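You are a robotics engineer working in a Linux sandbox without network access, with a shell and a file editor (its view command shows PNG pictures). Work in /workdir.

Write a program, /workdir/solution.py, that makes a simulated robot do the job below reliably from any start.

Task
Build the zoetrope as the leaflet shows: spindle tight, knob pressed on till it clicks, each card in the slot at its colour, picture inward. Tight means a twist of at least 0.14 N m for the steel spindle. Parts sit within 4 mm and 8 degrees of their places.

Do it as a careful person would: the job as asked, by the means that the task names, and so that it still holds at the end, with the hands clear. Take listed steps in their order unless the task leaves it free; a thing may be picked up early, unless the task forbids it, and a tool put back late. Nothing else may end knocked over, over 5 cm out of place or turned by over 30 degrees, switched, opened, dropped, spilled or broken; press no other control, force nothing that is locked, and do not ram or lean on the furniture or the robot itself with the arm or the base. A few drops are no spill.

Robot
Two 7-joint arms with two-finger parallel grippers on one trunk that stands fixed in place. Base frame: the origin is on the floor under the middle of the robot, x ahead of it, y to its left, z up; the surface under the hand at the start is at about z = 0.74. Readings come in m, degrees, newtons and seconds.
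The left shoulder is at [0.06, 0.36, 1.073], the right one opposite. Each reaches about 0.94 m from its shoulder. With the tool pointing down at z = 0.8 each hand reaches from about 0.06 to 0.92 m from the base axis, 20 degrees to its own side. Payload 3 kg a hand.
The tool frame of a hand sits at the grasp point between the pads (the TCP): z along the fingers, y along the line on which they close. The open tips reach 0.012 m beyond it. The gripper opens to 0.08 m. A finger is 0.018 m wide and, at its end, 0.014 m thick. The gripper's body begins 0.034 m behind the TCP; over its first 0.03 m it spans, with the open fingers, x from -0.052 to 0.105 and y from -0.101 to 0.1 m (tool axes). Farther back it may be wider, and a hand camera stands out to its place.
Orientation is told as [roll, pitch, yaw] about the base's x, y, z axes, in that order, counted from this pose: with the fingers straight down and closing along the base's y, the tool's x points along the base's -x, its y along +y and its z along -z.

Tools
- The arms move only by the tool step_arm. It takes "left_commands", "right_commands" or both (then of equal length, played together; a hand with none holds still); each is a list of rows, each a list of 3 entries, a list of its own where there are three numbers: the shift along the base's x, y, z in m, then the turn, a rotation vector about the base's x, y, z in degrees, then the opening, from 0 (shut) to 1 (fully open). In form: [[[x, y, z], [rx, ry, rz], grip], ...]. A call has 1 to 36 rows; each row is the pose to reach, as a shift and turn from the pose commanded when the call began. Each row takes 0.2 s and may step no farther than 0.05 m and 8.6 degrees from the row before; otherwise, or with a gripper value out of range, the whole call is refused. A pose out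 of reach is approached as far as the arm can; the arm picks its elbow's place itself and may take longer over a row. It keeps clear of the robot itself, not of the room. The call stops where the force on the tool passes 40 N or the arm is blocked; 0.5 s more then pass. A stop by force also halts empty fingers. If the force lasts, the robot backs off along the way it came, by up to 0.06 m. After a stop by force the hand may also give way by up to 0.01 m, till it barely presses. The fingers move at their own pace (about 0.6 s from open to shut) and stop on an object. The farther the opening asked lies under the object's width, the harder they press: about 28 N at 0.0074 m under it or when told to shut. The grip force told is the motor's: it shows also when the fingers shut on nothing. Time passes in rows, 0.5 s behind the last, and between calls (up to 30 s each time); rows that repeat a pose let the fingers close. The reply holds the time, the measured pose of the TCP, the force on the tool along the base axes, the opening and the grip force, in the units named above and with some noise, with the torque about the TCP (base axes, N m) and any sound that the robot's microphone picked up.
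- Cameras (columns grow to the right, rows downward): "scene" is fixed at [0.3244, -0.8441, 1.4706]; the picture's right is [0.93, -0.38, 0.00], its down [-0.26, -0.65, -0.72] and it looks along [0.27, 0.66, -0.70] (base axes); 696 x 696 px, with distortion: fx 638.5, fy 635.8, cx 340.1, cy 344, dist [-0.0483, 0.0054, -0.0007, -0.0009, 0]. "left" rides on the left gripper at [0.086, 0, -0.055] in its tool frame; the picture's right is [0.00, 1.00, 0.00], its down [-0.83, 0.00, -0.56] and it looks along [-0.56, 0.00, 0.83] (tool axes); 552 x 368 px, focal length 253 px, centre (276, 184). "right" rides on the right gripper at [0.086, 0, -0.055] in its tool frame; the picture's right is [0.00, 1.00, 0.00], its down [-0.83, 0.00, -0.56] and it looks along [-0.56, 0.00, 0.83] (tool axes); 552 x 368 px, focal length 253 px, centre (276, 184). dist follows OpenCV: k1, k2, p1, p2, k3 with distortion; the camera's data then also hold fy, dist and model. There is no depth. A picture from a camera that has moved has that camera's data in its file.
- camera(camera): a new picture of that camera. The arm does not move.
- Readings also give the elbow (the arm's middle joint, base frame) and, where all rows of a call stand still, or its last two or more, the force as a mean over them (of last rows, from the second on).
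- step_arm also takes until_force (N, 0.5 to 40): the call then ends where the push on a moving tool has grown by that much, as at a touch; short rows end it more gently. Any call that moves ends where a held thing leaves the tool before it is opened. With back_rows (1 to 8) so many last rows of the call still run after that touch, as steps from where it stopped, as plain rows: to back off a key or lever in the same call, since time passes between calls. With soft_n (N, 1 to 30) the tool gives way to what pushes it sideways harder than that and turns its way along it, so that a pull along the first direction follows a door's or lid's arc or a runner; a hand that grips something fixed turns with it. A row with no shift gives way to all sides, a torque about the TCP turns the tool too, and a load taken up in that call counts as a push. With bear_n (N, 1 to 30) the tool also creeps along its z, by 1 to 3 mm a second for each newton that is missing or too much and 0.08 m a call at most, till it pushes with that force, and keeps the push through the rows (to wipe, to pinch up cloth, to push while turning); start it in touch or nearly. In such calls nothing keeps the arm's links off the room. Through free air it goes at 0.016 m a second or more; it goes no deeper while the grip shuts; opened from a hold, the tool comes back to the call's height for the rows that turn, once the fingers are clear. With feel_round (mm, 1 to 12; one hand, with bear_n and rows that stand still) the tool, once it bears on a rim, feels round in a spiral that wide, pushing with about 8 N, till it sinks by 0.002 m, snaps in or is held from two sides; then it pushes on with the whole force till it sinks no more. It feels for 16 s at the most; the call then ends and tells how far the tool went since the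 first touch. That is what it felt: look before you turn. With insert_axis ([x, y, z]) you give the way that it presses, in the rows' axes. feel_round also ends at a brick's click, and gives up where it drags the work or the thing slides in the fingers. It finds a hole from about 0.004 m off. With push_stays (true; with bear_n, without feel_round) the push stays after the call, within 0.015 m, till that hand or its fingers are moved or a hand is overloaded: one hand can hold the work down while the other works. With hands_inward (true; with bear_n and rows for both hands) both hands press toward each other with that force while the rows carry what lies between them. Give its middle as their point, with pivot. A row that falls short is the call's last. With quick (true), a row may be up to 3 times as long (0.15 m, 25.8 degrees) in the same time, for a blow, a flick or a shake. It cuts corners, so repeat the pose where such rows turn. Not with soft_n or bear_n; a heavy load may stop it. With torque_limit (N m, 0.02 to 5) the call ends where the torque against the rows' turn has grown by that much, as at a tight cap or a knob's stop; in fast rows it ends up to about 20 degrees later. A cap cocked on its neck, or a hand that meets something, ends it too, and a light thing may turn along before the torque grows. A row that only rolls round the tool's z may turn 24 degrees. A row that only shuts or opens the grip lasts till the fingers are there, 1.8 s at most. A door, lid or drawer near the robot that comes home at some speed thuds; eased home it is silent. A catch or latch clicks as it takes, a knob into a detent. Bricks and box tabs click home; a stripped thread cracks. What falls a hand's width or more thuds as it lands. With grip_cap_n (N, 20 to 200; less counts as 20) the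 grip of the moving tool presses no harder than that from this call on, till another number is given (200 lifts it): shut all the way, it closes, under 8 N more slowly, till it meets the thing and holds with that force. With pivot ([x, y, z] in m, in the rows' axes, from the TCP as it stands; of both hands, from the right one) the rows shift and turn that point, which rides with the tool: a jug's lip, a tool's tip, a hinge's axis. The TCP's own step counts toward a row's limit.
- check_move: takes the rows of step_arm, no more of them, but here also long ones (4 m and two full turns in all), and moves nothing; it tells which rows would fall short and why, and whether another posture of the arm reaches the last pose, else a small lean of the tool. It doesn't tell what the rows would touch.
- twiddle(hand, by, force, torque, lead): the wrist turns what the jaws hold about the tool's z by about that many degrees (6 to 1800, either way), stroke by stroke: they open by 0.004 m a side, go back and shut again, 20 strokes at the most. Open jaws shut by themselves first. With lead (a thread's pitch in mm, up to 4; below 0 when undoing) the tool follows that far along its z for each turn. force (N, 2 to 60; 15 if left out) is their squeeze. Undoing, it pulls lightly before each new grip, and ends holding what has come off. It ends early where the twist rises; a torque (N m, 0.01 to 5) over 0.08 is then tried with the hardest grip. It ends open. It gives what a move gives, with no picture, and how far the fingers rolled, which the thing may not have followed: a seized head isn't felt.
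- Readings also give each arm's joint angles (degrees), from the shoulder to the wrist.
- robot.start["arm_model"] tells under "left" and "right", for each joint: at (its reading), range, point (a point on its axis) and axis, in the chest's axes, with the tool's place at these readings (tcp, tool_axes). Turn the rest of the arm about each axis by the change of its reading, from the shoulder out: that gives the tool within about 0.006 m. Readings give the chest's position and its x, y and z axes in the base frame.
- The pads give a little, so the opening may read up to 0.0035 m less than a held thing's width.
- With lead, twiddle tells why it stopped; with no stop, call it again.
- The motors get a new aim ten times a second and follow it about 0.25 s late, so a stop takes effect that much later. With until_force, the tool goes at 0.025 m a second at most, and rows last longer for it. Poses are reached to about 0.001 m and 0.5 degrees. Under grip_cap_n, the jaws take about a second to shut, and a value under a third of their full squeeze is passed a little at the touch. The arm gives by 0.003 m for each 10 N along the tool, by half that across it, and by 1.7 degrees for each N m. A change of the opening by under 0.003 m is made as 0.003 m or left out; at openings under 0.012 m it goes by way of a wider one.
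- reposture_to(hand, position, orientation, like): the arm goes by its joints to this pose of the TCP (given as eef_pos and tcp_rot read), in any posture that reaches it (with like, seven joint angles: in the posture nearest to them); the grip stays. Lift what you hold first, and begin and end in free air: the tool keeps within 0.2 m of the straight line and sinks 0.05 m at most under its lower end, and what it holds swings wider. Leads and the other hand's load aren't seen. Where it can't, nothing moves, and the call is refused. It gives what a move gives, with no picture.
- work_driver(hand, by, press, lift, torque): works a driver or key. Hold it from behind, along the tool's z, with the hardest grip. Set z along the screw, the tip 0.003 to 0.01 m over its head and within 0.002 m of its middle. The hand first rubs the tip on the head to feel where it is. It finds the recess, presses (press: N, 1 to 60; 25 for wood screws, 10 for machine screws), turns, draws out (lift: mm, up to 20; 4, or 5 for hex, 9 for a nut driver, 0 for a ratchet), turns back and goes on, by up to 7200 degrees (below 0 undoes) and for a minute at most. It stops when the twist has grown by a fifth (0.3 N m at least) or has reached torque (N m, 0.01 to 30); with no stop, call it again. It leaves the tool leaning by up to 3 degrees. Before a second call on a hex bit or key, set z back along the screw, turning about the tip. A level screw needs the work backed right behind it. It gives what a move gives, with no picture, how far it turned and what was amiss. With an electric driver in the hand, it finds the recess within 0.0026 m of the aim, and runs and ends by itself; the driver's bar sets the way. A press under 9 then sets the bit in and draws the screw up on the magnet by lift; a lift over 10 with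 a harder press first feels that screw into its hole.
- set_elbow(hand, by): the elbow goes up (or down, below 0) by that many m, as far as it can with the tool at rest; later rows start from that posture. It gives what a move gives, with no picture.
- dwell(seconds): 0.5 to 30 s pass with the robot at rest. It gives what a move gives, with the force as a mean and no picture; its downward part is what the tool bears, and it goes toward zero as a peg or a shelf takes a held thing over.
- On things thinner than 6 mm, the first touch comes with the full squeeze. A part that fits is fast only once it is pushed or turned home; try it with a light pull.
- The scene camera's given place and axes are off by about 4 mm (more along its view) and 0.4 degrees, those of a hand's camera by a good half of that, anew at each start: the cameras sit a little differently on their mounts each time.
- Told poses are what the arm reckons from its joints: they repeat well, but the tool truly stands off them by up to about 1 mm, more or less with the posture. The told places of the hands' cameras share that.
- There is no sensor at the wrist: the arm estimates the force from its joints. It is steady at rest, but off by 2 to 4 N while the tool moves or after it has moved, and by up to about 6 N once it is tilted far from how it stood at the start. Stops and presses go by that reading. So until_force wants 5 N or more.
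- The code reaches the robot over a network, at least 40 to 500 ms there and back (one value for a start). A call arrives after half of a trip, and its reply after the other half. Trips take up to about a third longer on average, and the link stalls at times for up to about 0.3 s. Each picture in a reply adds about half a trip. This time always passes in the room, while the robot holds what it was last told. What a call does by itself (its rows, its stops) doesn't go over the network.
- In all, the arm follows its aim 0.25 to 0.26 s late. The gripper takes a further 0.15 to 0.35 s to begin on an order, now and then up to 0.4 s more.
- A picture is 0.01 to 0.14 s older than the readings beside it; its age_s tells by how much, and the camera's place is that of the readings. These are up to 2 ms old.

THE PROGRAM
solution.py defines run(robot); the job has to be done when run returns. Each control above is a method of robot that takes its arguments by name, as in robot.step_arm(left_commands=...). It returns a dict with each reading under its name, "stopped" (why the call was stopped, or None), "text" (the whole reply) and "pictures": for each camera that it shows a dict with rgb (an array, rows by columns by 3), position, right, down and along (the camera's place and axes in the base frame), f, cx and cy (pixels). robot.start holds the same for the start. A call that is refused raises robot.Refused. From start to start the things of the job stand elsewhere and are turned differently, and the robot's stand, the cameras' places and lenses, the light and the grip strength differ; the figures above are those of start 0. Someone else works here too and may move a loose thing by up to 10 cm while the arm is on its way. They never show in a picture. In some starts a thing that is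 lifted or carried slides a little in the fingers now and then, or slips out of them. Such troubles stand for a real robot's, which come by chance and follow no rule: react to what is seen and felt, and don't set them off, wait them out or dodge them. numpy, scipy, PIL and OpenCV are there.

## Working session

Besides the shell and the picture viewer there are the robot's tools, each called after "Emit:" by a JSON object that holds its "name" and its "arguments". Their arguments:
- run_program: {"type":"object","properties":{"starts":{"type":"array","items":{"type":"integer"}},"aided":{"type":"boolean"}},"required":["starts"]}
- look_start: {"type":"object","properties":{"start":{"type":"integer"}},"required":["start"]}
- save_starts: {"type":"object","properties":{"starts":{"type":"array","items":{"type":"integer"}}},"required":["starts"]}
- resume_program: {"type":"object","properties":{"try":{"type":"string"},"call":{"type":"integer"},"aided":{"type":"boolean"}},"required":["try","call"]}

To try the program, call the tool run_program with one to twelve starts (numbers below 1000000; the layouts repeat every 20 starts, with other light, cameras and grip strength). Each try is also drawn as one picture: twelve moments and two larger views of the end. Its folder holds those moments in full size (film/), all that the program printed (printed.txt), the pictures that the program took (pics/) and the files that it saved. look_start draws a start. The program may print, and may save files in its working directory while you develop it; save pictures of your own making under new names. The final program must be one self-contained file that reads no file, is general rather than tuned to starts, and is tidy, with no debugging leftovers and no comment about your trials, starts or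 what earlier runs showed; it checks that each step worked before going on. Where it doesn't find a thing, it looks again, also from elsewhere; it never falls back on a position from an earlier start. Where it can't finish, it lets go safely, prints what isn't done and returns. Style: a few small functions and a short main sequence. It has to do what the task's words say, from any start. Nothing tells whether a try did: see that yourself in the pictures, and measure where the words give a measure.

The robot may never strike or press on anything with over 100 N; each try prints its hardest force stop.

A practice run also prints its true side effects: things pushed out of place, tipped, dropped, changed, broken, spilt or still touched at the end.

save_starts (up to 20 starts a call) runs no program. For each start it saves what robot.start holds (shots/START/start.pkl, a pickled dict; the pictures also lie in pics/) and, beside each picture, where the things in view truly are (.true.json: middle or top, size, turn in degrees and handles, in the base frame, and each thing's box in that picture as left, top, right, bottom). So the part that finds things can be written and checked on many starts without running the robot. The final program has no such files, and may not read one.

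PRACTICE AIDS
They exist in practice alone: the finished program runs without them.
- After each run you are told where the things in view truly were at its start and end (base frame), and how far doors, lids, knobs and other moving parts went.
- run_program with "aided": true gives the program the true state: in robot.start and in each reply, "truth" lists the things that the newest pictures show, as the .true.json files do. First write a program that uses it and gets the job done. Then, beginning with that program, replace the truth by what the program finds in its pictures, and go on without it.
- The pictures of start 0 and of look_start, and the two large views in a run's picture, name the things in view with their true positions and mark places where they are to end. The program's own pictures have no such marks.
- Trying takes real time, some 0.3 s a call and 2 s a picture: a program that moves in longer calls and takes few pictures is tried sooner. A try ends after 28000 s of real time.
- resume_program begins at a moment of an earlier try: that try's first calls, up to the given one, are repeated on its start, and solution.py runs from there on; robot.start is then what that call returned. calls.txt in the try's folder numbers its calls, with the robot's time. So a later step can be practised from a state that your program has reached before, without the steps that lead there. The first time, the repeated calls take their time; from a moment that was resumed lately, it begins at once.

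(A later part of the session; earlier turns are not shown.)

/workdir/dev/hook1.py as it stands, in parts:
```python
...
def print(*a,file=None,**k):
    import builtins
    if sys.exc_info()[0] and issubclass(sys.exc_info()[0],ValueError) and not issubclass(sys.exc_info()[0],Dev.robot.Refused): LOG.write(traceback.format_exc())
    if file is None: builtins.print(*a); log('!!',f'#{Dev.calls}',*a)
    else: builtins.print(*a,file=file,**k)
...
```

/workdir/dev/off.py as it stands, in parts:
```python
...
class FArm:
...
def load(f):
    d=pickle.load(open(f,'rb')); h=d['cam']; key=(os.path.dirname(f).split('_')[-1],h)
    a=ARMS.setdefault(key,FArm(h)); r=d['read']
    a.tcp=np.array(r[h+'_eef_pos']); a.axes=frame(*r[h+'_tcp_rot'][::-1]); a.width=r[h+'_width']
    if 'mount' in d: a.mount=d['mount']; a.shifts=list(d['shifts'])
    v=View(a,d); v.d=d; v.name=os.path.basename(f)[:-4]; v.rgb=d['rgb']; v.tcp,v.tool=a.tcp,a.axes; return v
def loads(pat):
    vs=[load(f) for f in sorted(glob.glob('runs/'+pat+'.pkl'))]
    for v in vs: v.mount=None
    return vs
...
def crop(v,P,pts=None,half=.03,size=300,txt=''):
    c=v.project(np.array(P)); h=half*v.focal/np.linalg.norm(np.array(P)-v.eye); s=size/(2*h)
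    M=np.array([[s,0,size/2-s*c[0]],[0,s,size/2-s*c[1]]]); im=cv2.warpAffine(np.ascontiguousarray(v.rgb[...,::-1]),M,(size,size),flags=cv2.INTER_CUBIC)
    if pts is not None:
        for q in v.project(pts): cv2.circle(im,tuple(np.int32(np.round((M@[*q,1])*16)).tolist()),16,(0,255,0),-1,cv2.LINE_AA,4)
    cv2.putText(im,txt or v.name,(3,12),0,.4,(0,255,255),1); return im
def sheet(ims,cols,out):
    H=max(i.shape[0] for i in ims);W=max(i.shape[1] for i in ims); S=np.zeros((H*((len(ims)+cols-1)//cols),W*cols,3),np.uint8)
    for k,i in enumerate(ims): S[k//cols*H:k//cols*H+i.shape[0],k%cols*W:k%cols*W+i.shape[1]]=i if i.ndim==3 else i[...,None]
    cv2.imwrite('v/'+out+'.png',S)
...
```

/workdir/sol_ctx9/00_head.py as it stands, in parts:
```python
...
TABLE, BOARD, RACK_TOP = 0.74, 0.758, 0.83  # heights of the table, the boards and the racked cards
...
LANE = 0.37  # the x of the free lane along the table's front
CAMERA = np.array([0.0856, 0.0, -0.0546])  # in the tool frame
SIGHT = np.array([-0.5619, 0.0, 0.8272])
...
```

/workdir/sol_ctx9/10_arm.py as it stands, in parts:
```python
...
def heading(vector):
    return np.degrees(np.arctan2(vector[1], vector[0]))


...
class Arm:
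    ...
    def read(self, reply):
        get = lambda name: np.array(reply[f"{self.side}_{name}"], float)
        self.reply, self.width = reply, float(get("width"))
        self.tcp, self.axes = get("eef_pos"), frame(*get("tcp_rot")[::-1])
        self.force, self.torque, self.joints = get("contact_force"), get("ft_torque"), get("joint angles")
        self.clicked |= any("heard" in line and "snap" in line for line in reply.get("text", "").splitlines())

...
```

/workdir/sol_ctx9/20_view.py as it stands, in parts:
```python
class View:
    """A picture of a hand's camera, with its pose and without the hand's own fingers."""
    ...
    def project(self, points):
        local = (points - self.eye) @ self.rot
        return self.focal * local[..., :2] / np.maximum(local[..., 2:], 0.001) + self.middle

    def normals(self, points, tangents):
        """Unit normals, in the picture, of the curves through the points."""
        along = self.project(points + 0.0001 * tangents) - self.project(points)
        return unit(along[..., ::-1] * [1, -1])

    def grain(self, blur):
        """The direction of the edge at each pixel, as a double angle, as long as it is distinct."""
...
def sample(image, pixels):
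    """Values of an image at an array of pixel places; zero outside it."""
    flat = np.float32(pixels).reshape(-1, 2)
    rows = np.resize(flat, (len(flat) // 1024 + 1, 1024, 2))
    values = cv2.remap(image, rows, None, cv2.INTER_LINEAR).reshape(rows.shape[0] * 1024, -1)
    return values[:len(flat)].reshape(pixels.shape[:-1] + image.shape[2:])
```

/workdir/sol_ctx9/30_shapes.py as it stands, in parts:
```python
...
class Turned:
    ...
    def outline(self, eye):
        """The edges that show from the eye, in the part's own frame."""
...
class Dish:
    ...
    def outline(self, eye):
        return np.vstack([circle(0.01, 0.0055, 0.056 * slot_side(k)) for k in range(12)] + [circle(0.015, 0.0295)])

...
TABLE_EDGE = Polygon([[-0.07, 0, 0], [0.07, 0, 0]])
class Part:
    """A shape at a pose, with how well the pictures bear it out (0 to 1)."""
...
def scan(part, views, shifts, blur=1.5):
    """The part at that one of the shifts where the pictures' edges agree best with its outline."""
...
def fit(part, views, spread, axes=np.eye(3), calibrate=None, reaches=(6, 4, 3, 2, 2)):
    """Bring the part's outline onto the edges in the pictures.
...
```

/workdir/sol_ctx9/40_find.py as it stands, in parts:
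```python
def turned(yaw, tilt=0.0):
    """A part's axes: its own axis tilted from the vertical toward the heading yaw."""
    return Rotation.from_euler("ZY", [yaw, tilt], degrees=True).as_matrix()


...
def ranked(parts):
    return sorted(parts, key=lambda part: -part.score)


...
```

```bash
cd /workdir; cat sol/60_hands.py sol/70_steps.py sol/90_main.py
```

```text
def clearance(cloud, pos, ang, gap):
    """How near the hand comes to the points, at a pose."""
    boxes = [((-0.03, -0.1, -0.12), (0.03, 0.1, -0.034)), ((-0.052, -0.02, -0.073), (-0.03, 0.02, -0.038)),
             ((0.03, -0.015, -0.07), (0.105, 0.015, -0.04)), ((-0.055, -0.055, -0.25), (0.055, 0.055, -0.1)),
             ((-0.009, gap / 2, -0.008), (0.009, gap / 2 + 0.014, 0.012)),
             ((-0.011, gap / 2, -0.034), (0.011, gap / 2 + 0.028, -0.008))]
    local = (cloud[(cloud[:, 2] > pos[2] - 0.012) & (apart(cloud, pos) < 0.22)] - pos) @ frame(*ang)
    local[:, 1] = abs(local[:, 1])
    outside = [np.maximum(np.array(low) - local, local - np.array(high)).max(1) for low, high in boxes]
    return np.min(outside, initial=0.1)


def grips(arm, part):
    """The ways to take a part from where it rests."""
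    shape, (rise, gap), easy = part.shape, HOLD[part.shape], arm.easy_yaw(part.pos)
    if shape is CARD:
        angles = [Rotation.from_matrix(part.rot @ turned(side)).as_euler("ZYX", degrees=True) for side in (-90, 90)]
        return [Grip(part.at(rise * UP), (wrapped(yaw, easy), *tilt), gap, shape.width) for yaw, *tilt in angles]
    if standing(part):
        pos = part.pos + (rise if part.axis[2] > 0 else 0.012) * UP
        if arm.spare(pos) < 0.02:
            return [Grip(pos, (heading(pos - arm.shoulder), -25, 0), gap, shape.width)]
        return [Grip(pos, (yaw * arm.sign, 0, 0), gap, shape.width) for yaw in range(-75, 106, 15)]
    if shape is SPINDLE:
        slope = np.degrees(np.arcsin(part.axis[2]))
        angles = [(wrapped(heading(part.axis) - 90 * side, easy), 0, slope * side) for side in (1, -1)]
        return [Grip(part.pos - 0.0172 * frame(*ang)[:, 2], ang, 0.025, 0.014) for ang in angles]
    level = unit(part.axis * [1, 1, 0])
    return [Grip(part.pos + 0.004 * UP + shift * level, (wrapped(heading(level) + side, easy), -8, 0), gap, shape.width)
            for shift in (0, -0.003, 0.003, -0.006, 0.006) for side in (0, 180)]


def safest_grip(bench, arm, part):
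    """Which of the grips keeps the hand clear of things, with its wrist at ease and its slim side ahead."""
    cloud = bench.obstacles(part.shape)
    cloud = cloud[apart(cloud, part.pos) > part.shape.radius + 0.002]

    def merit(grip):
        strain = max(abs(grip.ang[0] - arm.easy_yaw(grip.pos)) - 150, 0) + 0.1 * abs(grip.ang[0])
        return min(clearance(cloud, *grip[:3]), 0.007) - 0.0001 * strain - 0.3 * apart(grip.pos, part.pos)

    return int(np.argmax([merit(grip) for grip in grips(arm, part)]))


def shut_on(arm, part, width):
    """Close the fingers on a part and make sure that it is between them."""
    arm.jaws(0.0)
    if not width - max(0.0012, 0.15 * width) < arm.width < width + 0.003:
        raise Mishap(f"the fingers missed the {part.shape.name}")
    arm.held, arm.looks, arm.grip_width = arm.in_tool(part), None, arm.width


def grasp(arm, part, grip, lift=0.06):
    """Go to a grip from over it, or from beyond a card's end; take the part and lift it."""
    back = part.axis if part.shape is CARD else UP
    arm.free(grip.pos + 0.028 * back, [wrapped(grip.ang[0], arm.ang[0]), *grip.ang[1:]])
    if arm.touch(grip.pos, 7):
        if (arm.tcp - grip.pos) @ back > 0.003:
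            raise Mishap(f"the fingers met something before the {part.shape.name}")
        arm.move(arm.pos + 0.001 * back)
    shut_on(arm, part, grip.width)
    regard(arm)
    arm.plan(arm.pos + 0.02 * UP, step=0.01).free(arm.pos + lift * UP)


def pick(bench, arm, part, views):
    """Take a part with its safest grip, after a last look from right over it."""
    choice = safest_grip(bench, arm, part)
    grip = grips(arm, part)[choice]
    arm.go(grip.pos + 0.045 * UP, grip.ang, grip.gap)
    view = arm.look()
    here, about = (scan(part, [view], grid(span, 0.001)).score for span in (0.003, 0.02))
    if here < max(0.5 * SURE[part.shape], 0.65 * about):
        raise Mishap(f"the {part.shape.name} is no longer where it was")
    part = refit(part, views + [view])
    grasp(arm, part, grips(arm, part)[choice])


def holder(bench):
    """The arm that has a part between its fingers, if any."""
    for arm in bench.arms:
        if arm.held and arm.width < 0.5 * arm.grip_width:
            arm.held = None
    return next((arm for arm in bench.arms if arm.held), None)


def regard(arm, view=None):
    """Follow a slide of the held part in the fingers, by how its look has changed since they shut on it."""
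    if arm.held.shape is CARD:  # its own hand sees it edge on
        return
    before, view = arm.looks or arm.held, view or arm.look()
    part = scan(arm.carried(before), [view], np.arange(0.002, -0.015, -0.0005)[:, None] * UP, 1.0)
    now = arm.in_tool(fit(part, [view], [0.0007, 0.0003, 0.002, 0.3, 1, 0], arm.axes, reaches=(4, 3, 2, 2)))
    if arm.looks and (np.linalg.norm(now.pos - before.pos) > 0.001 or np.linalg.norm(now.axis - before.axis) > 0.04):
        arm.held = Part(now.shape, arm.held.pos + now.pos - before.pos, now.rot @ before.rot.T @ arm.held.rot)
        arm.looks = now
    arm.looks = arm.looks or now


def show_card(bench, arm):
    """Let the other hand see how a card sits in the fingers, and on which face and end its picture is."""
    for yaw in (0, 180 * arm.sign):
        bench.use(arm).go(np.array([0.5, -0.12 * arm.sign, 1.0]), [yaw], over=1.0)
        views = [bench.other(arm).look_at(arm.tcp - 0.035 * UP, -side * arm.sign, -40, 0.27) for side in (65, 85)]
        card = spot_held(arm, views)
        if card.score < SURE[CARD]:
            raise Mishap("the held card is not to be seen")
        end = card_end(card, UP)
        way = picture_way(end, views[1])
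        arm.held = arm.in_tool(end if way > 0 else card_end(card, -UP))  # upside down, a finger may hide the ball
        if way:
            return


def release(arm, gap, back):
    """Open the fingers and draw the hand back along itself."""
    arm.jaws(gap)
    arm.held = None
    arm.plan(arm.pos - 0.015 * arm.axes[:, 2], step=0.008).free(arm.pos - back * arm.axes[:, 2])


def free_place(bench, arm, ang, gap, near):
    """A place on the table, near a point, where the hand has room at an orientation."""
    cloud = bench.obstacles(arm.held.shape)[::3]
    places = area((0.45, 0.7), (-0.55, 0.2), TABLE + 0.014, 0.025)
    room = [min(clearance(cloud, place, ang, gap), apart(cloud, place).min() - 0.04, 0.02) for place in places]
    return places[np.argmax(np.array(room) - 0.01 * apart(places, near))]


def lay_flat(bench, arm):
    """Set a ring or knob that was taken on its edge down aslant, so that it settles on its face."""
    ang, shape = (170 * arm.sign, 44, 0), arm.held.shape
    place = free_place(bench, arm, ang, 0.05, arm.shoulder + [0.42, 0.2 * arm.sign, 0])
    arm.free([*arm.pos[:2], 0.99])
    arm.swing(np.r_[place[:2], 0.99], ang)
    arm.free(place + 0.03 * UP)
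    arm.touch(place - 0.004 * UP, 5)
    arm.move(arm.pos + 0.001 * UP)
    remember(bench, arm.carried())
    release(arm, 0.045, 0.07)
    arm.free([*arm.pos[:2], 0.92])


def put_down(bench, name):
    """Let go of a held part on a free place of the table."""
    arm = holder(bench)
    if arm:
        place = free_place(bench, bench.use(arm), [0], 0.06, arm.shoulder + [0.42, 0, 0])
        arm.go(place + 0.09 * UP, [0], over=0.98)
        arm.touch(place)
        remember(bench, arm.carried())
        bench.fallen[name] = place
        release(arm, arm.width + 0.02, 0.1)


def hand_over(bench, giver):
    """Pass a lying spindle or an upturned knob or card to the other hand, which takes it from its top."""
    taker, shape, sign = bench.other(giver), giver.held.shape, giver.sign
    if shape is SPINDLE:
        giving, taking = (0 if giver.held.axis[1] * sign > 0 else 180 * sign, 0, 0), (-90 * sign, -102, 0)
    else:
        giving, taking = (0, 0, 90 * sign), (0, 0, -90 * sign) if shape is CARD else (90 * sign, 90, 0)
    rise, gap = HOLD[shape]
    bench.use(giver).go(np.array([0.5, -0.02 * sign, 1.04]), giving, over=1.0)
    regard(giver)
    way = frame(*taking)[:, 2]
    part = giver.carried()
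    taker.park()
    taker.swing(part.at(rise * UP) - 0.14 * way, taking)
    taker.free(part.at(rise * UP) - 0.04 * way, gap=gap)
    if taker.touch(part.at(rise * UP), 7):
        taker.free(taker.pos - 0.09 * way)
        raise Mishap(f"the other hand bumped into the {shape.name}")
    try:
        shut_on(taker, part, shape.width)
    except Mishap:
        release(taker, gap, 0.09)
        raise
    regard(taker)
    release(giver, 0.045, 0.06)
    giver.free(giver.pos - [0, 0.1 * sign, 0])
    giver.park()
    taker.swing(np.array([0.55, 0.12 * sign, 1.04]), [0])


def fetch(bench, shape):
    """Get a part into a hand, the right way up. Returns that arm."""
    for _ in range(6):
        arm = holder(bench)
        if arm is None:
            part, views = locate(bench, shape)
            pick(bench, views[0].arm, part, views)
        elif arm.held.axis[2] < -0.8:
            return bench.use(arm)
        elif shape is SPINDLE or arm.held.axis[2] > 0.8:
            hand_over(bench, arm)
        else:
            lay_flat(bench, arm)
    raise Mishap(f"the {shape.name} does not come the right way up")


def upright(arm, yaw):
    """The tool's orientation at which the held part stands upright."""
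    return yaw, np.degrees(np.arctan2(arm.held.axis[0], -arm.held.axis[2])), 0.0


def carry(arm, goal, yaw, over=0.92):
    """Bring the held part's origin to a point, upright."""
    ang = upright(arm, yaw)
    arm.go(goal - frame(*ang) @ arm.held.pos, ang, over=over)


def lower(arm, goal, yaw, entry, slack):
    """Lower the held part from just over its entry to the goal, feeling for the hole if it stands on a rim.

    Tells whether it has come to rest on something, within the slack over the goal.
    """
    carry(arm, np.r_[goal[:2], entry + 0.008], yaw)
    arm.free(arm.pos + (goal - arm.carried().pos) * [1, 1, 0])
    above = lambda: arm.carried().pos[2] - goal[2]
    rests = arm.touch(arm.pos - above() * UP)
    for force in (6, 9) if arm.held.shape is CARD else (6,):  # rubbing on the way in may be taken for a touch
        if above() > slack:
            rests = arm.touch(arm.pos - above() * UP, force)
    if above() > slack and arm.held.shape is not CARD:
        arm.move(hold=2, bear_n=8, feel_round=4)
        arm.pos = arm.tcp
        rests = arm.touch(arm.pos - above() * UP)
    if above() > slack:
        raise Mishap(f"the {arm.held.shape.name} does not go in")
    return rests


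def place_foot(bench):
    """Draw the foot nearer if it stands too far for the hands to work all round it."""
    arm = bench.use(bench.right)
    if not holder(bench):
        if bench.remoteness(bench.foot.pos) < 0:
            return
        find_base(bench)
        pick(bench, arm, bench.foot, [])
    cloud, places = bench.obstacles(FOOT)[::3], area((0.5, 0.74), (-0.15, 0.16), TABLE, 0.01)
    room = [min(np.min(apart(cloud, place) - 0.065 - (cloud[:, 2] > 0.8) * 0.05), 0.04)
            - max(bench.remoteness(place) + 0.03, 0) - 0.05 * apart(place, bench.foot.pos) for place in places]
    carry(arm, places[np.argmax(room)] + 0.015 * UP, arm.ang[0], over=0.83)
    arm.touch(arm.pos - 0.02 * UP, 8)
    bench.foot = Part(FOOT, [*arm.carried().pos[:2], TABLE])
    release(arm, 0.07, 0.07)


def over_base(bench, arm, height, yaw):
    """Carry the held part over the spindle's place, and measure both there. Returns that place."""
    carry(arm, bench.foot.pos * [1, 1, 0] + height * UP, yaw)
    view = arm.look()
    regard(arm, view)
    return watch_base(bench, view)


def stroke(arm, middle):
    """Turn the gripped spindle clockwise through the wrist's range, bearing down on it."""
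    arm.move(ang=(middle - 155, *arm.ang[1:]), turn=8.3 if abs(arm.ang[1]) > 0.01 else 23, bear_n=12)


def start_spindle(bench, spindle):
    """Set the spindle's stub in the foot and give it a first turn, so that the thread catches."""
    arm = fetch(bench, spindle)
    middle, caught = arm.easy_yaw(bench.foot.pos), SEATS["spindle"] + THREAD
    axis = over_base(bench, arm, 0.83, middle + 155)
    lower(arm, axis + (caught - 0.003) * UP, middle + 155, caught + 0.0015, 0.006)
    stroke(arm, middle)
    if arm.carried().pos[2] > caught:
        arm.move(ang=(middle + 155, *arm.ang[1:]))
        raise Mishap("the spindle's thread does not catch")
    release(arm, 0.026, 0.05)


def screw_spindle(bench):
    """Screw the spindle down by its shaft, stroke by stroke, till its collar lies on the foot."""
    arm, height = bench.use(bench.nearest()), SEATS["spindle"] + THREAD
    middle, (rise, gap) = arm.easy_yaw(bench.foot.pos), HOLD[SPINDLE]
    for _ in range(12):
        arm.go(bench.foot.pos * [1, 1, 0] + (height + rise) * UP, [arm.ang[0]], gap)
        arm.free(ang=[middle + 155], turn=23)
        view = arm.look()
        axis = watch_base(bench, view)
        spindle = scan(Part(SPINDLE, axis), [view], np.outer(SEATS["spindle"] + np.arange(-0.001, 0.01, 0.0003), UP))
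        before, height = height, fit(spindle, [view], [0, 0, 0.001, 0, 0, 0], reaches=(3, 2)).pos[2]
        arm.free(axis + (height + rise) * UP)
        shut_on(arm, spindle, SPINDLE.width)
        arm.held, start = None, arm.tcp[2]  # it is fast in the foot, not a load to be lifted
        stroke(arm, middle)
        stalled = before - height < 0.3 * PITCH or start - arm.tcp[2] > 2.2 * PITCH
        arm.jaws(gap)
        if stalled and height < SEATS["spindle"] + 0.0035:
            return arm.free([*arm.pos[:2], 0.92])
    raise Mishap("the spindle does not screw down")


def tighten_spindle(bench):
    """Turn the spindle by its collar, with a grip that slips once it is tight, till three strokes bear that out."""
    arm = bench.use(bench.right)
    arm.go(bench.foot.pos * [1, 1, 0] + 0.9 * UP, [arm.easy_yaw(bench.foot.pos) + 100], 0.048)
    collar, cloud = watch_base(bench, arm.look()) + 0.7915 * UP, bench.obstacles(FOOT, SPINDLE)
    room = lambda yaw: min(0.01, *[clearance(cloud, collar, (yaw - turn, 55), 0.048) for turn in range(0, 76, 25)])
    yaw = max(arm.easy_yaw(collar) + np.arange(135, 60, -15), key=room)
    back = collar - 0.05 * frame(yaw, 55)[:, 2]
    arm.go(back, (yaw, 55), over=0.9)
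    twists = []
    tight = lambda: len(twists) > 2 and np.mean(twists[-3:]) > 0.17
    while len(twists) < 9 and not tight():
        start = yaw - 15 * (len(twists) // 3)  # how well the pads bite depends on how they meet the collar
        arm.free(collar, (start, 55), step=0.012)
        arm.jaws(0.0, grip_cap_n=min(24 + 4 * len(twists), 40))
        if not 0.024 < arm.width < 0.031:
            break
        arm.plan(collar - 0.007 * UP, step=0.002).move(ang=(start - 45, 55), turn=4, hold=2)
        loaded = arm.torque[2]
        arm.move(gap=0.048, hold=2)
        twists.append(loaded - arm.torque[2])
    arm.jaws(0.048, grip_cap_n=200)
    arm.plan(arm.pos - 0.05 * arm.axes[:, 2], step=0.015).free([*arm.pos[:2] - 0.05 * arm.axes[:2, 2], 0.92])
    if not tight():
        raise Mishap("the spindle does not feel tight")


def fit_ring(bench, ring):
    """Thread the ring on the spindle and let it go just over the collar."""
    arm = fetch(bench, ring)
    yaw = heading(bench.foot.pos - arm.shoulder)
    axis = over_base(bench, arm, 0.87, yaw)
    lower(arm, axis + (SPINDLE_TIP - 0.031 - arm.held.pos[2]) * UP, yaw, SPINDLE_TIP + 0.005, 0.01)
    release(arm, 0.04, 0.06)


def fit_dish(bench):
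    """Thread the dish on the spindle, its first slot to the rack. It hides the foot, so it has to be felt to rest."""
    if holder(bench):
        find_base(bench)
    arm = fetch(bench, DISH)
    turn = wrapped(arm.ang[0] + FEED - heading(arm.carried().rot[:, 0]) - arm.easy_yaw(bench.foot.pos))
    yaw = arm.easy_yaw(bench.foot.pos) + np.clip(turn, -160, 160)
    carry(arm, bench.foot.pos * [1, 1, 0] + 0.86 * UP, yaw)
    regard(arm)
    if not lower(arm, bench.foot.pos * [1, 1, 0] + (SEATS["dish"] - 0.006) * UP, yaw, SPINDLE_TIP, 0.01):
        raise Mishap("the dish finds no spindle")
    release(arm, 0.05, 0.09)


def fit_knob(bench, knob):
    """Set the knob on the spindle's tip, as far as it goes lightly."""
    arm = fetch(bench, knob)
    yaw = heading(bench.foot.pos - arm.shoulder)
    axis = over_base(bench, arm, 0.885, yaw)
    lower(arm, axis + SEATS["knob"] * UP, yaw, SPINDLE_TIP + 0.009, 0.003)
    release(arm, 0.04, 0.06)


def press_knob(bench):
    """Press on the knob with the shut fingers till it clicks."""
    arm = bench.use(bench.nearest())
    arm.go(bench.foot.pos * [1, 1, 0] + 0.91 * UP, [heading(bench.foot.pos - arm.shoulder)], 0.0)
    home = watch_base(bench, arm.look()) + (SEATS["knob"] + 0.009 + 0.012) * UP
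    arm.free(home + 0.008 * UP)
    for depth in np.arange(0.002, 0.021, 0.002):
        if not arm.clicked and arm.force[2] < 31:
            arm.move(home - depth * UP, step=0.0015, hold=2)
    arm.free([*arm.pos[:2], 0.91], gap=0.04)
    if not arm.clicked:
        raise Mishap("the knob does not click")


def unrack(bench, colour):
    """Take a card from the rack, after a look at its face, so that the wrist is at ease there and at its slot."""
    arm, index = bench.use(bench.left), bench.cards[colour]
    place, slot = racked(bench.rack, index), slot_of(bench.dish, colour)
    turn = heading(slot.rot[:, 0]) - heading(place.rot[:, 0])
    strain = lambda yaw: max(abs(yaw - arm.easy_yaw(place.pos)), abs(wrapped(yaw + turn - arm.easy_yaw(slot.pos))))
    choice = np.argmin([strain(grip.ang[0]) for grip in grips(arm, place)])
    grip = grips(arm, place)[choice]
    arm.go(grip.pos + 0.05 * UP - 0.055 * place.rot[:, 0], grip.ang, grip.gap)
    view = arm.look()
    rack = follow(bench.rack, [view], 0.01)
    place = racked(rack, index)
    card = ranked(follow(card, [view], 0.004) for card in leaning(place, (-2, 0, 2)))[0]
    seen = rack.score > SURE[RACK] and card.score > SURE[CARD]
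    if not seen or colour not in name_cards({index: card}, [view], list(bench.cards)):
        del bench.cards[colour]
        raise Mishap(f"the {colour} card is no longer where it was")
    bench.rack, place.pos[:2] = rack, card.at(-0.075 * UP)[:2]
    grip = grips(arm, place)[choice]
    if ball(card, view)[0] < BALL:
        arm.free(arm.pos + 0.11 * place.rot[:, 0])
        if ball(card, arm.look())[0] > ball(card, view)[0]:
            place.rot = place.rot @ turned(180)
    grasp(arm, place, grip, lift=0.03)
    if scan(rack, [arm.look()], grid(0.003, 0.001)).score < 0.5 * rack.score:
        arm.touch(grip.pos + 0.001 * UP, 15)
        release(arm, grip.gap, 0.05)
        raise Mishap(f"the {colour} card sticks in the rack")
    del bench.cards[colour]
    return arm


def fetch_card(bench, colour):
    """Get a card into a hand by its top end, from the rack or from where it has fallen. Returns that arm."""
    if not holder(bench):
        if colour not in bench.cards:
            survey_cards(bench)
        if colour in bench.cards:
            return unrack(bench, colour)
        retrieve(bench, colour)
    for _ in range(3):
        arm = holder(bench)
        if arm:
            show_card(bench, arm)
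            if arm.held.axis[2] < 0:
                return bench.use(arm)
            hand_over(bench, arm)
    raise Mishap("the card does not come the right way up")


def fit_card(bench, colour):
    """Stand a card in the slot at its colour, and turn the dish by it till the next slot faces the rack."""
    arm = fetch_card(bench, colour)
    yaw_at = lambda slot: wrapped(heading(slot.rot[:, 0]) - 90 * np.sign(arm.held.rot[1, 0]), arm.easy_yaw(slot.pos))
    slot = slot_of(bench.dish, colour)
    carry(arm, slot.pos + 0.035 * UP, yaw_at(slot), over=0.98)
    axis = watch_base(bench, arm.look())
    slot = slot_of(bench.dish, colour)
    lower(arm, slot.pos, yaw_at(slot), SEATS["card"] + 0.013, 0.004)
    turn = wrapped(FEED + 30 - heading(slot.rot[:, 0]))
    if 0 < turn < 70 and colour != list(COLOURS)[-1] and arm.ang[0] + turn < arm.easy_yaw(slot.pos) + 160:
        arm.circle(axis, turn)
        bench.dish = Part(DISH, bench.dish.pos, turned(turn) @ bench.dish.rot)
    release(arm, 0.016, 0.04)


def looks_over(bench, height):
    """Pictures from right over the work, from up to three sides."""
    arm = bench.nearest()
    turn = 60 * np.sign(arm.easy_yaw(bench.foot.pos) - arm.ang[0])
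    for yaw in arm.ang[0] + turn * np.arange(3):
        over = max(height - 0.025, min(arm.pos[2], 0.92))
        bench.use(arm).go(bench.foot.pos * [1, 1, 0] + height * UP, [yaw], over=over)
        yield arm.look()


def check_small(bench, shape):
    """Make sure that the spindle, ring or knob sits on the work's axis."""
    heights = np.arange(-0.001, 0.002 if shape is RING else 0.011, 0.001)
    shifts = np.vstack([grid(0.001, 0.001) + height * UP for height in heights])
    for view in looks_over(bench, SEATS[shape.name] + 0.085):
        if not see_base(bench, view):
            find_base(bench)
        elif scan(Part(shape, [*bench.foot.pos[:2], SEATS[shape.name]]), [view], shifts, 1.0).score > 0.4:
            del bench.guesses[shape]
            return
    raise Mishap(f"the {shape.name} is not in its place")


def check_dish(bench):
    for view in looks_over(bench, 0.91):
        dish = spot_dish([view], bench.foot.pos + grid(0.02, 0.004), SEATS["dish"])
        if dish.score > SURE[DISH] and apart(dish.pos, bench.foot.pos) < 0.004:
            return remember(bench, dish)
    raise Mishap("the dish is not in its place")


def check_card(bench, colour):
    """Make sure that a card stands in its slot, its picture inward."""
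    for view in looks_over(bench, 0.945):
        if not see_base(bench, view):
            find_base(bench)
            continue
        leans = leaning(slot_of(bench.dish, colour), range(-7, 8))
        card = ranked(scan(card, [view], grid(0.001, 0.001), 1.0) for card in leans)[0]
        if card.score > SURE[CARD] and ball(card, view)[0] > BALL:
            return
    raise Mishap(f"the {colour} card is not in its slot")


def recover(bench):
    """After a mishap, take the hands up into free air; one without a load opens first."""
    holder(bench)
    for arm in bench.arms:
        if arm.pos[2] < 0.9:
            if not arm.held and arm.gap < 0.015:
                arm.jaws(arm.width + 0.015, grip_cap_n=200)
            arm.plan(arm.pos + 0.02 * UP, step=0.01).free([*arm.pos[:2], 0.94])
        arm.unwind(60)


def succeeds(bench, name, action, *args):
    """Do something; after a mishap, tell of it and take the hands up."""
    try:
        action(bench, *args)
        return True
    except (Mishap, ValueError, bench.robot.Refused) as mishap:  # a fit to no edges at all is a ValueError
        print(f"{name}: {mishap}")
    with suppress(Mishap, bench.robot.Refused):
        recover(bench)
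    return False


def attempt(bench, name, step, check=None, *args):
    """Do a step, starting it anew till it has worked. Tells whether it is done."""
    try:
        for _ in range(6):
            done = succeeds(bench, name, step, *args)
            if check and not holder(bench):
                done = succeeds(bench, name, check, *args)
            if done:
                bench.built.append(name)
                return True
    except Blocked as reason:
        print(f"{name}: {reason}")
    succeeds(bench, name, put_down, name)
    return False


def run(robot):
    bench = Bench(robot)
    steps = [("survey", survey), ("foot", place_foot),
             ("right camera", calibrate, None, bench.right), ("left camera", calibrate, None, bench.left),
             ("spindle", start_spindle, check_small, SPINDLE), ("screwing", screw_spindle),
             ("tightening", tighten_spindle), ("ring", fit_ring, check_small, RING), ("dish", fit_dish, check_dish),
             ("knob", fit_knob, check_small, KNOB), ("click", press_knob)]
    cards = [(colour, fit_card, check_card, colour) for colour in COLOURS]
    if all(attempt(bench, *step) for step in steps):
        for card in 3 * cards:  # a fallen card may come free only once others are out of the way
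            if card[0] not in bench.built:
                attempt(bench, *card)
    for arm in bench.arms:
        succeeds(bench, "parking", lambda _: arm.park())
    missing = [name for name, *_ in steps + cards if name not in bench.built]
    print("Not done: " + ", ".join(missing) if missing else "The zoetrope is built.")
```

```bash
cd /workdir; ls runs/049_start1001/pics | grep png | sort -n | tail -45 | tr '\n' ' '; echo; python3 - <<'E'
import json,glob,os
fs=sorted(glob.glob('runs/049_start1001/pics/*left.json'),key=lambda f:int(os.path.basename(f).split('_')[0]))
for f in fs[-12:]:
    d=json.load(open(f)); print(os.path.basename(f), {k:d[k] for k in d if k in('position','along')})
print(d)
E
ls runs/049_start1008/pics | grep png | sort -n | tail -12 | tr '\n' ' '; cat dev/off.py
```

```text
1010_left.png 1012_left.png 1014_left.png 1016_left.png 1018_left.png 1020_left.png 1022_right.png 1024_right.png 1026_right.png 1031_left.png 1033_left.png 1035_left.png 1037_left.png 1039_left.png 1041_left.png 1043_left.png 1045_left.png 1047_left.png 1049_right.png 1051_right.png 1053_right.png 1057_left.png 1059_left.png 1061_left.png 1063_left.png 1065_left.png 1067_left.png 1069_left.png 1071_left.png 1073_left.png 1075_right.png 1077_right.png 1079_right.png 1084_left.png 1086_left.png 1088_left.png 1090_left.png 1092_left.png 1094_left.png 1096_left.png 1098_left.png 1100_left.png 1102_right.png 1104_right.png 1106_right.png 
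1069_left.json {'position': [0.3, 0.448, 1.0261], 'along': [0.4042, -0.0595, -0.9127]}
1071_left.json {'position': [0.2926, 0.5808, 1.0404], 'along': [0.2497, -0.002, -0.9684]}
1073_left.json {'position': [0.2923, 0.7209, 1.0401], 'along': [0.2498, -0.0023, -0.9684]}
1084_left.json {'position': [0.4131, 0.5669, 1.0448], 'along': [0.4821, -0.2829, -0.8292]}
1086_left.json {'position': [0.5727, 0.5666, 1.0441], 'along': [0.4887, -0.2867, -0.824]}
1088_left.json {'position': [0.5728, 0.3669, 1.0445], 'along': [0.4901, -0.2831, -0.8244]}
1090_left.json {'position': [0.4123, 0.367, 1.0444], 'along': [0.49, -0.283, -0.8245]}
1092_left.json {'position': [0.4654, 0.5504, 1.0272], 'along': [-0.1267, -0.3898, -0.9121]}
1094_left.json {'position': [0.3586, 0.5381, 1.0265], 'along': [0.2181, -0.3506, -0.9108]}
1096_left.json {'position': [0.3002, 0.4483, 1.0262], 'along': [0.4116, -0.0623, -0.9092]}
1098_left.json {'position': [0.2932, 0.5807, 1.0404], 'along': [0.243, -0.0027, -0.97]}
1100_left.json {'position': [0.2934, 0.7207, 1.0406], 'along': [0.2433, -0.0024, -0.97]}
{'position': [0.2934, 0.7207, 1.0406], 'right': [-0.0023, 1.0, -0.003], 'down': [0.97, 0.0029, 0.2433], 'along': [0.2433, -0.0024, -0.97], 'f': 253.3, 'cx': 276.0, 'cy': 184.0, 'age_s': 0.019}
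644_left.png 646_left.png 648_left.png 654_left.png 656_left.png 658_left.png 667_right.png 669_right.png 689_left.png 691_left.png 695_right.png 703_right.png # offline helpers: exec the solution parts, load pickles as Views
import sys,glob,pickle,os,time,numpy as np,cv2
os.chdir('/workdir')
for _f in sorted(glob.glob('sol/*.py')): exec(compile(open(_f).read(),_f,'exec'))
np.set_printoptions(precision=4,suppress=True,linewidth=200)
class FArm:
    def __init__(s,side): s.side=side; s.shifts=[]; s.mount=np.zeros(6)
ARMS={}
def load(f):
    d=pickle.load(open(f,'rb')); h=d['cam']; key=(os.path.dirname(f).split('_')[-1],h)
    a=ARMS.setdefault(key,FArm(h)); r=d['read']
    a.tcp=np.array(r[h+'_eef_pos']); a.axes=frame(*r[h+'_tcp_rot'][::-1]); a.width=r[h+'_width']
    if 'mount' in d: a.mount=d['mount']; a.shifts=list(d['shifts'])
    v=View(a,d); v.d=d; v.name=os.path.basename(f)[:-4]; v.rgb=d['rgb']; v.tcp,v.tool=a.tcp,a.axes; return v
def loads(pat):
    vs=[load(f) for f in sorted(glob.glob('runs/'+pat+'.pkl'))]
    for v in vs: v.mount=None
    return vs
def truth(vs,n):
    for v in vs[::-1]:
        for t in v.d['truth'] or []:
            if t['name'].endswith(n) or t['name'].startswith(n+' '): return t
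def crop(v,P,pts=None,half=.03,size=300,txt=''):
    c=v.project(np.array(P)); h=half*v.focal/np.linalg.norm(np.array(P)-v.eye); s=size/(2*h)
    M=np.array([[s,0,size/2-s*c[0]],[0,s,size/2-s*c[1]]]); im=cv2.warpAffine(np.ascontiguousarray(v.rgb[...,::-1]),M,(size,size),flags=cv2.INTER_CUBIC)
    if pts is not None:
        for q in v.project(pts): cv2.circle(im,tuple(np.int32(np.round((M@[*q,1])*16)).tolist()),16,(0,255,0),-1,cv2.LINE_AA,4)
    cv2.putText(im,txt or v.name,(3,12),0,.4,(0,255,255),1); return im
def sheet(ims,cols,out):
    H=max(i.shape[0] for i in ims);W=max(i.shape[1] for i in ims); S=np.zeros((H*((len(ims)+cols-1)//cols),W*cols,3),np.uint8)
    for k,i in enumerate(ims): S[k//cols*H:k//cols*H+i.shape[0],k%cols*W:k%cols*W+i.shape[1]]=i if i.ndim==3 else i[...,None]
    cv2.imwrite('v/'+out+'.png',S)
def cal(s,h):
    vs=loads(f'018_start{s}/p*{h}_cal')
    if vs: fit(Part(FOOT,np.r_[truth(vs,'foot')['centre'][:2],.74]),vs,[.01,.01,0,0,0,0],calibrate=vs[0].arm,reaches=(10,6,4,3,2,2))
SH={s.name:s for s in (FOOT,SPINDLE,RING,KNOB,DISH,CARD)}
def held(v):
    n,p,r=v.d['held']; return Part(SH[n],v.tcp+v.tool@p,v.tool@r)
def get(run,*ns): return [loads(f'{run}/p{n:03d}*')[0] for n in ns]
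def show(v,part,half=.03,size=300): return crop(v,part.pos,part.outline(v)[0][::2],half,size,v.name[:24])
```

```bash
cd /workdir; python3 - <<'E'
exec(open('dev/off.py').read())
r='runs/049_start1001/pics/'
ims=[cv2.imread(r+n+'.png') for n in ('1092_left','1094_left','1098_left','1100_left')]
r='runs/049_start1008/pics/'
ims+=[cv2.imread(r+n+'.png') for n in ('695_right','703_right')]
sheet(ims,2,'a')
E
```

```text
(no output)
```

View /workdir/v/a.png

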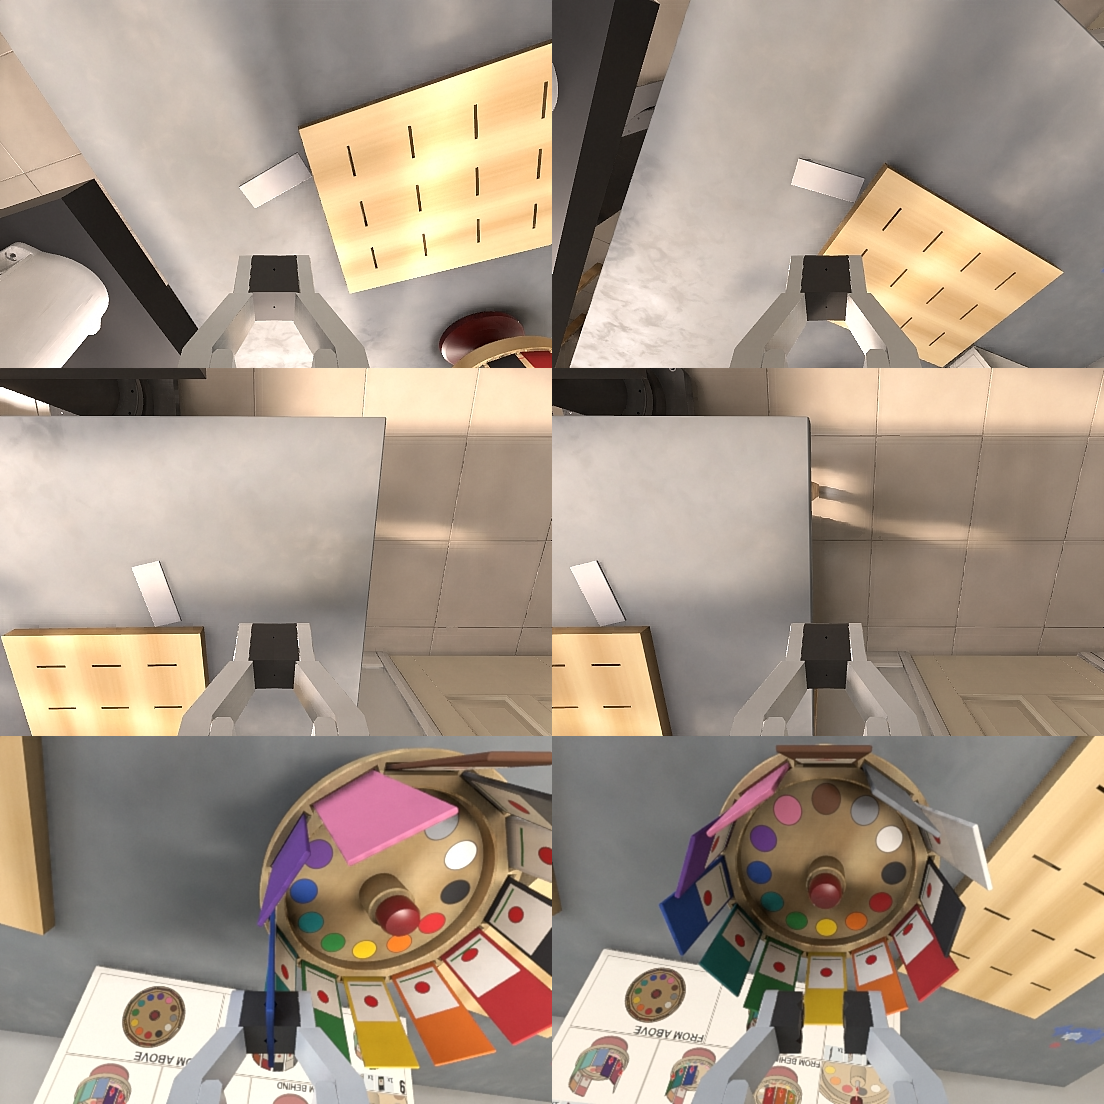

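```bash
cd /workdir; cat >> dev/off.py <<'E'
import json
def png(f,width=0.0,arm=None):
    d=json.load(open(f[:-4]+'.json')); d['rgb']=cv2.imread(f)[...,::-1].copy()
    for k in ('position','right','down','along'): d[k]=np.array(d[k],float)
    a=arm or FArm('left'); cam=np.array([d['right'],d['down'],d['along']]).T
    loc=np.array([[0,1,0],[-SIGHT[2],0,SIGHT[0]],SIGHT]).T
    a.axes=cam@loc.T; a.tcp=d['position']-a.axes@CAMERA; a.width=width
    v=View(a,d); v.rgb=d['rgb']; v.name=os.path.basename(f)[:-4]; v.tcp,v.tool=a.tcp,a.axes; return v
E
python3 - <<'E'
exec(open('dev/off.py').read())
r='runs/049_start1001/pics/'
vs=[png(r+n+'.png') for n in ('1098_left','1100_left')]
shifts = np.arange(0.48, 0.88, 0.002)[:, None] * [0, 1, 0]
for views in (vs,vs[:1],vs[1:]):
  for blur in (0.7,1,1.5,2.5):
    e=ranked(scan(Part(TABLE_EDGE, [LANE, 0, TABLE], turned(yaw)), views, shifts,blur) for yaw in range(-12, 13, 2))[0]
    print(len(views),blur,e.pos,heading(e.rot[:,0]),e.score)
g=[np.uint8(np.linalg.norm(v.grain(1.5),axis=2)*255) for v in vs]
sheet(g,2,'a')
E
ls runs/04*/p*_find_edge.pkl | wc -l; ls -d runs/0[34]*/p*_find_edge.pkl | cut -d/ -f2 | uniq -c
```

```text
2 0.7 [0.37  0.698 0.74 ] -2.0 0.36256207578227656
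2 1 [0.37  0.698 0.74 ] -2.0 0.3965658429830557
2 1.5 [0.37  0.698 0.74 ] 0.0 0.4005834115938558
2 2.5 [0.37  0.698 0.74 ] 0.0 0.3759597160710011
1 0.7 [0.37 0.7  0.74] 0.0 0.3064678567677811
1 1 [0.37 0.7  0.74] 0.0 0.3048839494923289
1 1.5 [0.37  0.698 0.74 ] 0.0 0.3236240570233213
1 2.5 [0.37  0.698 0.74 ] 0.0 0.30641580780690447
1 0.7 [0.37  0.698 0.74 ] 0.0 0.4045981591975346
1 1 [0.37  0.698 0.74 ] -2.0 0.4276704898630118
1 1.5 [0.37  0.698 0.74 ] -2.0 0.42140503052365025
1 2.5 [0.37  0.698 0.74 ] -2.0 0.37983707819478485
24
      2 040_start9
      2 041_start0
      2 041_start11
      2 041_start13
      2 041_start14
      2 041_start6
      2 041_start8
      2 043_start24
      2 043_start5
      2 044_start107
      2 044_start113
      2 044_start117
```

View /workdir/v/a.png

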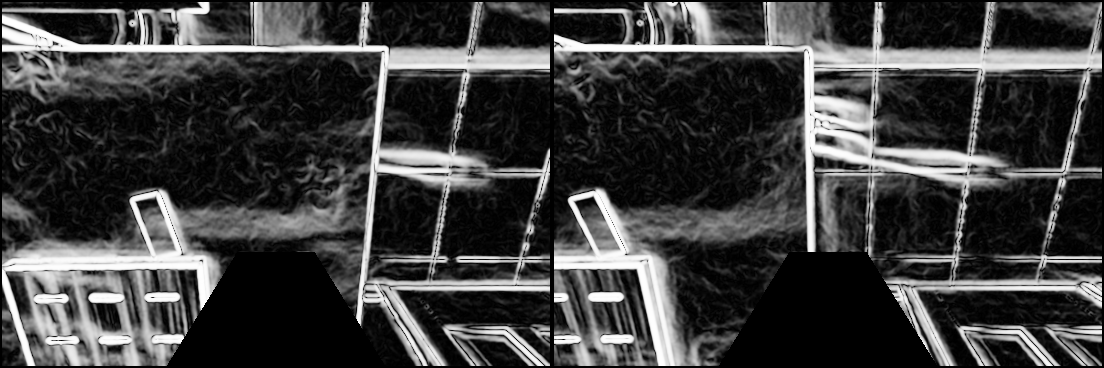

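```bash
cd /workdir; python3 - <<'E'
exec(open('dev/off.py').read())
r='runs/049_start1001/pics/'
vs=[png(r+n+'.png') for n in ('1098_left','1100_left')]
shifts = np.arange(0.48, 0.88, 0.002)[:, None] * [0, 1, 0]
e=Part(TABLE_EDGE,[LANE,.698,TABLE])
for v in vs:
    p,t=e.outline(v); px=v.project(p); nx,ny=v.normals(p,t).T
    print(px[[0,34]]); print(((sample(v.grain(1.5),px)*np.c_[nx*nx-ny*ny,2*nx*ny]).sum(1))[:35].round(2))
sheet([crop(v,e.pos,e.outline(v)[0][::4],.1,500) for v in vs],2,'a')
runs=sorted({os.path.dirname(f) for f in glob.glob('runs/04*/p*_find_edge.pkl')})
for r in runs:
    vs=loads(r[5:]+'/p*_find_edge')[:2]
    e=ranked(scan(Part(TABLE_EDGE, [LANE, 0, TABLE], turned(yaw)), vs, shifts) for yaw in range(-12, 13, 2))[0]
    far=shifts[abs(shifts[:,1]-e.pos[1])>.012]
    e2=ranked(scan(Part(TABLE_EDGE, [LANE, 0, TABLE], turned(yaw)), vs, far) for yaw in range(-12, 13, 2))[0]
    print(r,e.pos[1].round(3),round(heading(e.rot[:,0])),e.score.round(2),'| next',e2.pos[1].round(3),e2.score.round(2))
E
```

```text
[[377.8017 127.2594]
 [367.289  234.0878]]
[0.96 0.95 0.95 0.96 0.93 0.94 0.86 0.75 0.89 0.92 0.92 0.59 0.55 0.7  0.89 0.88 0.84 0.87 0.86 0.84 0.85 0.79 0.78 0.84 0.76 0.81 0.84 0.74 0.84 0.88 0.87 0.9  0.92 0.92 0.9 ]
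[[256.6749 126.6717]
 [258.3223 233.3817]]
[0.98 0.99 0.96 0.96 0.96 0.97 0.98 0.99 0.99 0.98 0.99 0.99 0.99 0.99 0.99 0.99 0.99 0.99 0.99 0.99 0.99 0.99 0.99 0.99 0.99 0.98 0.98 0.99 0.98 0.98 0.98 0.98 0.98 0.98 0.98]
runs/040_start9 0.698 -2 0.45 | next 0.71 0.21
runs/041_start0 0.648 -2 0.48 | next 0.66 0.25
runs/041_start11 0.598 -2 0.58 | next 0.586 0.16
runs/041_start13 0.65 -2 0.5 | next 0.662 0.18
runs/041_start14 0.548 -2 0.62 | next 0.56 0.41
runs/041_start6 0.598 -2 0.52 | next 0.664 0.17
runs/041_start8 0.698 -2 0.43 | next 0.71 0.24
runs/043_start24 0.65 -2 0.51 | next 0.662 0.18
runs/043_start5 0.6 -2 0.54 | next 0.67 0.19
runs/044_start107 0.598 -2 0.57 | next 0.61 0.18
runs/044_start113 0.65 -2 0.48 | next 0.662 0.19
runs/044_start117 0.7 -2 0.42 | next 0.688 0.15
```

View /workdir/v/a.png

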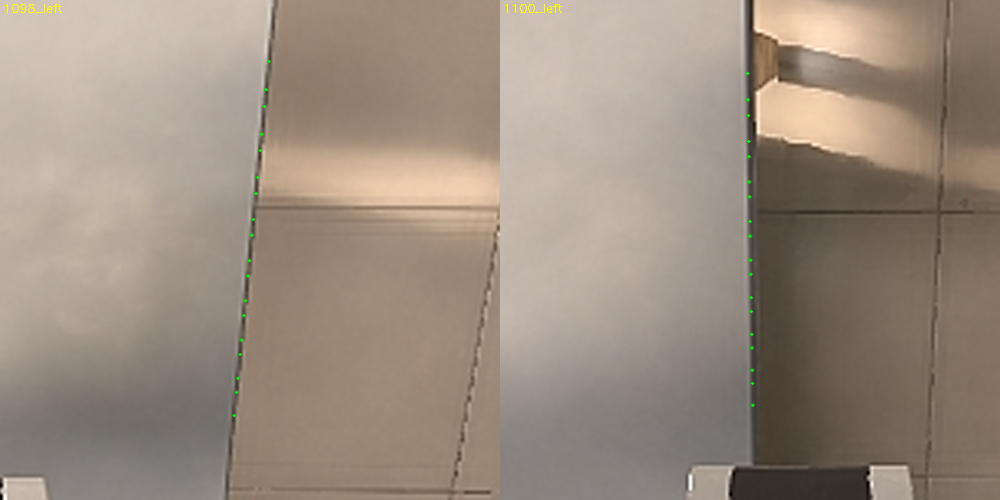

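```bash
cd /workdir; cat dev/ed.py; python3 - <<'E'
exec(open('dev/off.py').read())
r='runs/049_start1001/pics/'
sets=[('1001',[png(r+n+'.png') for n in ('1098_left','1100_left')])]
for r in sorted({os.path.dirname(f) for f in glob.glob('runs/04*/p*_find_edge.pkl')}): sets.append((r,loads(r[5:]+'/p*_find_edge')[:2]))
shifts = np.arange(-0.2, 0.2, 0.002)[:, None] * [0, 1, 0]
for r,vs in sets:
    e=ranked(scan(Part(TABLE_EDGE, [LANE, 0.68, TABLE], turned(yaw)), vs, shifts) for yaw in range(-12, 13, 2))[0]
    far=shifts[abs(shifts[:,1]+.68-e.pos[1])>.016]
    e2=ranked(scan(Part(TABLE_EDGE, [LANE, 0.68, TABLE], turned(yaw)), vs, far) for yaw in range(-12, 13, 2))[0]
    f=fit(e, vs, [0, 0.002, 0, 0, 0, 2])
    print(r,e.pos[1].round(3),round(heading(e.rot[:,0])),e.score.round(2),'| next',e2.pos[1].round(3),e2.score.round(2),'| fit',f.pos[1].round(4),round(heading(f.rot[:,0]),1))
E
```

```text
import re
def sub(f,a,b):
    f='/workdir/'+f; s=open(f).read(); assert s.count(a)==1,(f,a,s.count(a)); open(f,'w').write(s.replace(a,b))
def put(f,name,text):
    """replace top-level def (text may be '' to delete or hold several defs)"""
    f='/workdir/'+f; s=open(f).read()
    m=re.search(r'^def '+name+r'\(.*?(?=^\S|\Z)',s,re.S|re.M); assert m,name
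    t=text.strip('\n'); tail='\n' if m.end()==len(s) else '\n\n\n'
    s=s[:m.start()]+(t+tail if t else '')+s[m.end():]; open(f,'w').write(s.rstrip('\n')+'\n')
1001 0.696 0 0.83 | next 0.712 0.17 | fit 0.6972 -0.0
runs/040_start9 0.698 0 0.84 | next 0.718 0.2 | fit 0.6979 0.0
runs/041_start0 0.648 0 0.84 | next 0.682 0.33 | fit 0.6475 0.2
runs/041_start11 0.598 2 0.82 | next 0.662 0.27 | fit 0.5973 -0.0
runs/041_start13 0.65 0 0.84 | next 0.682 0.33 | fit 0.6493 0.6
runs/041_start14 0.548 0 0.83 | next 0.564 0.52 | fit 0.5484 0.1
runs/041_start6 0.598 2 0.82 | next 0.666 0.31 | fit 0.5984 0.1
runs/041_start8 0.7 0 0.84 | next 0.718 0.24 | fit 0.6988 0.2
runs/043_start24 0.65 0 0.85 | next 0.68 0.32 | fit 0.6495 -0.0
runs/043_start5 0.598 0 0.84 | next 0.666 0.29 | fit 0.5985 0.1
runs/044_start107 0.598 0 0.84 | next 0.666 0.31 | fit 0.5981 0.3
runs/044_start113 0.65 0 0.83 | next 0.682 0.33 | fit 0.6482 0.4
runs/044_start117 0.7 2 0.81 | next 0.776 0.12 | fit 0.699 0.2
```

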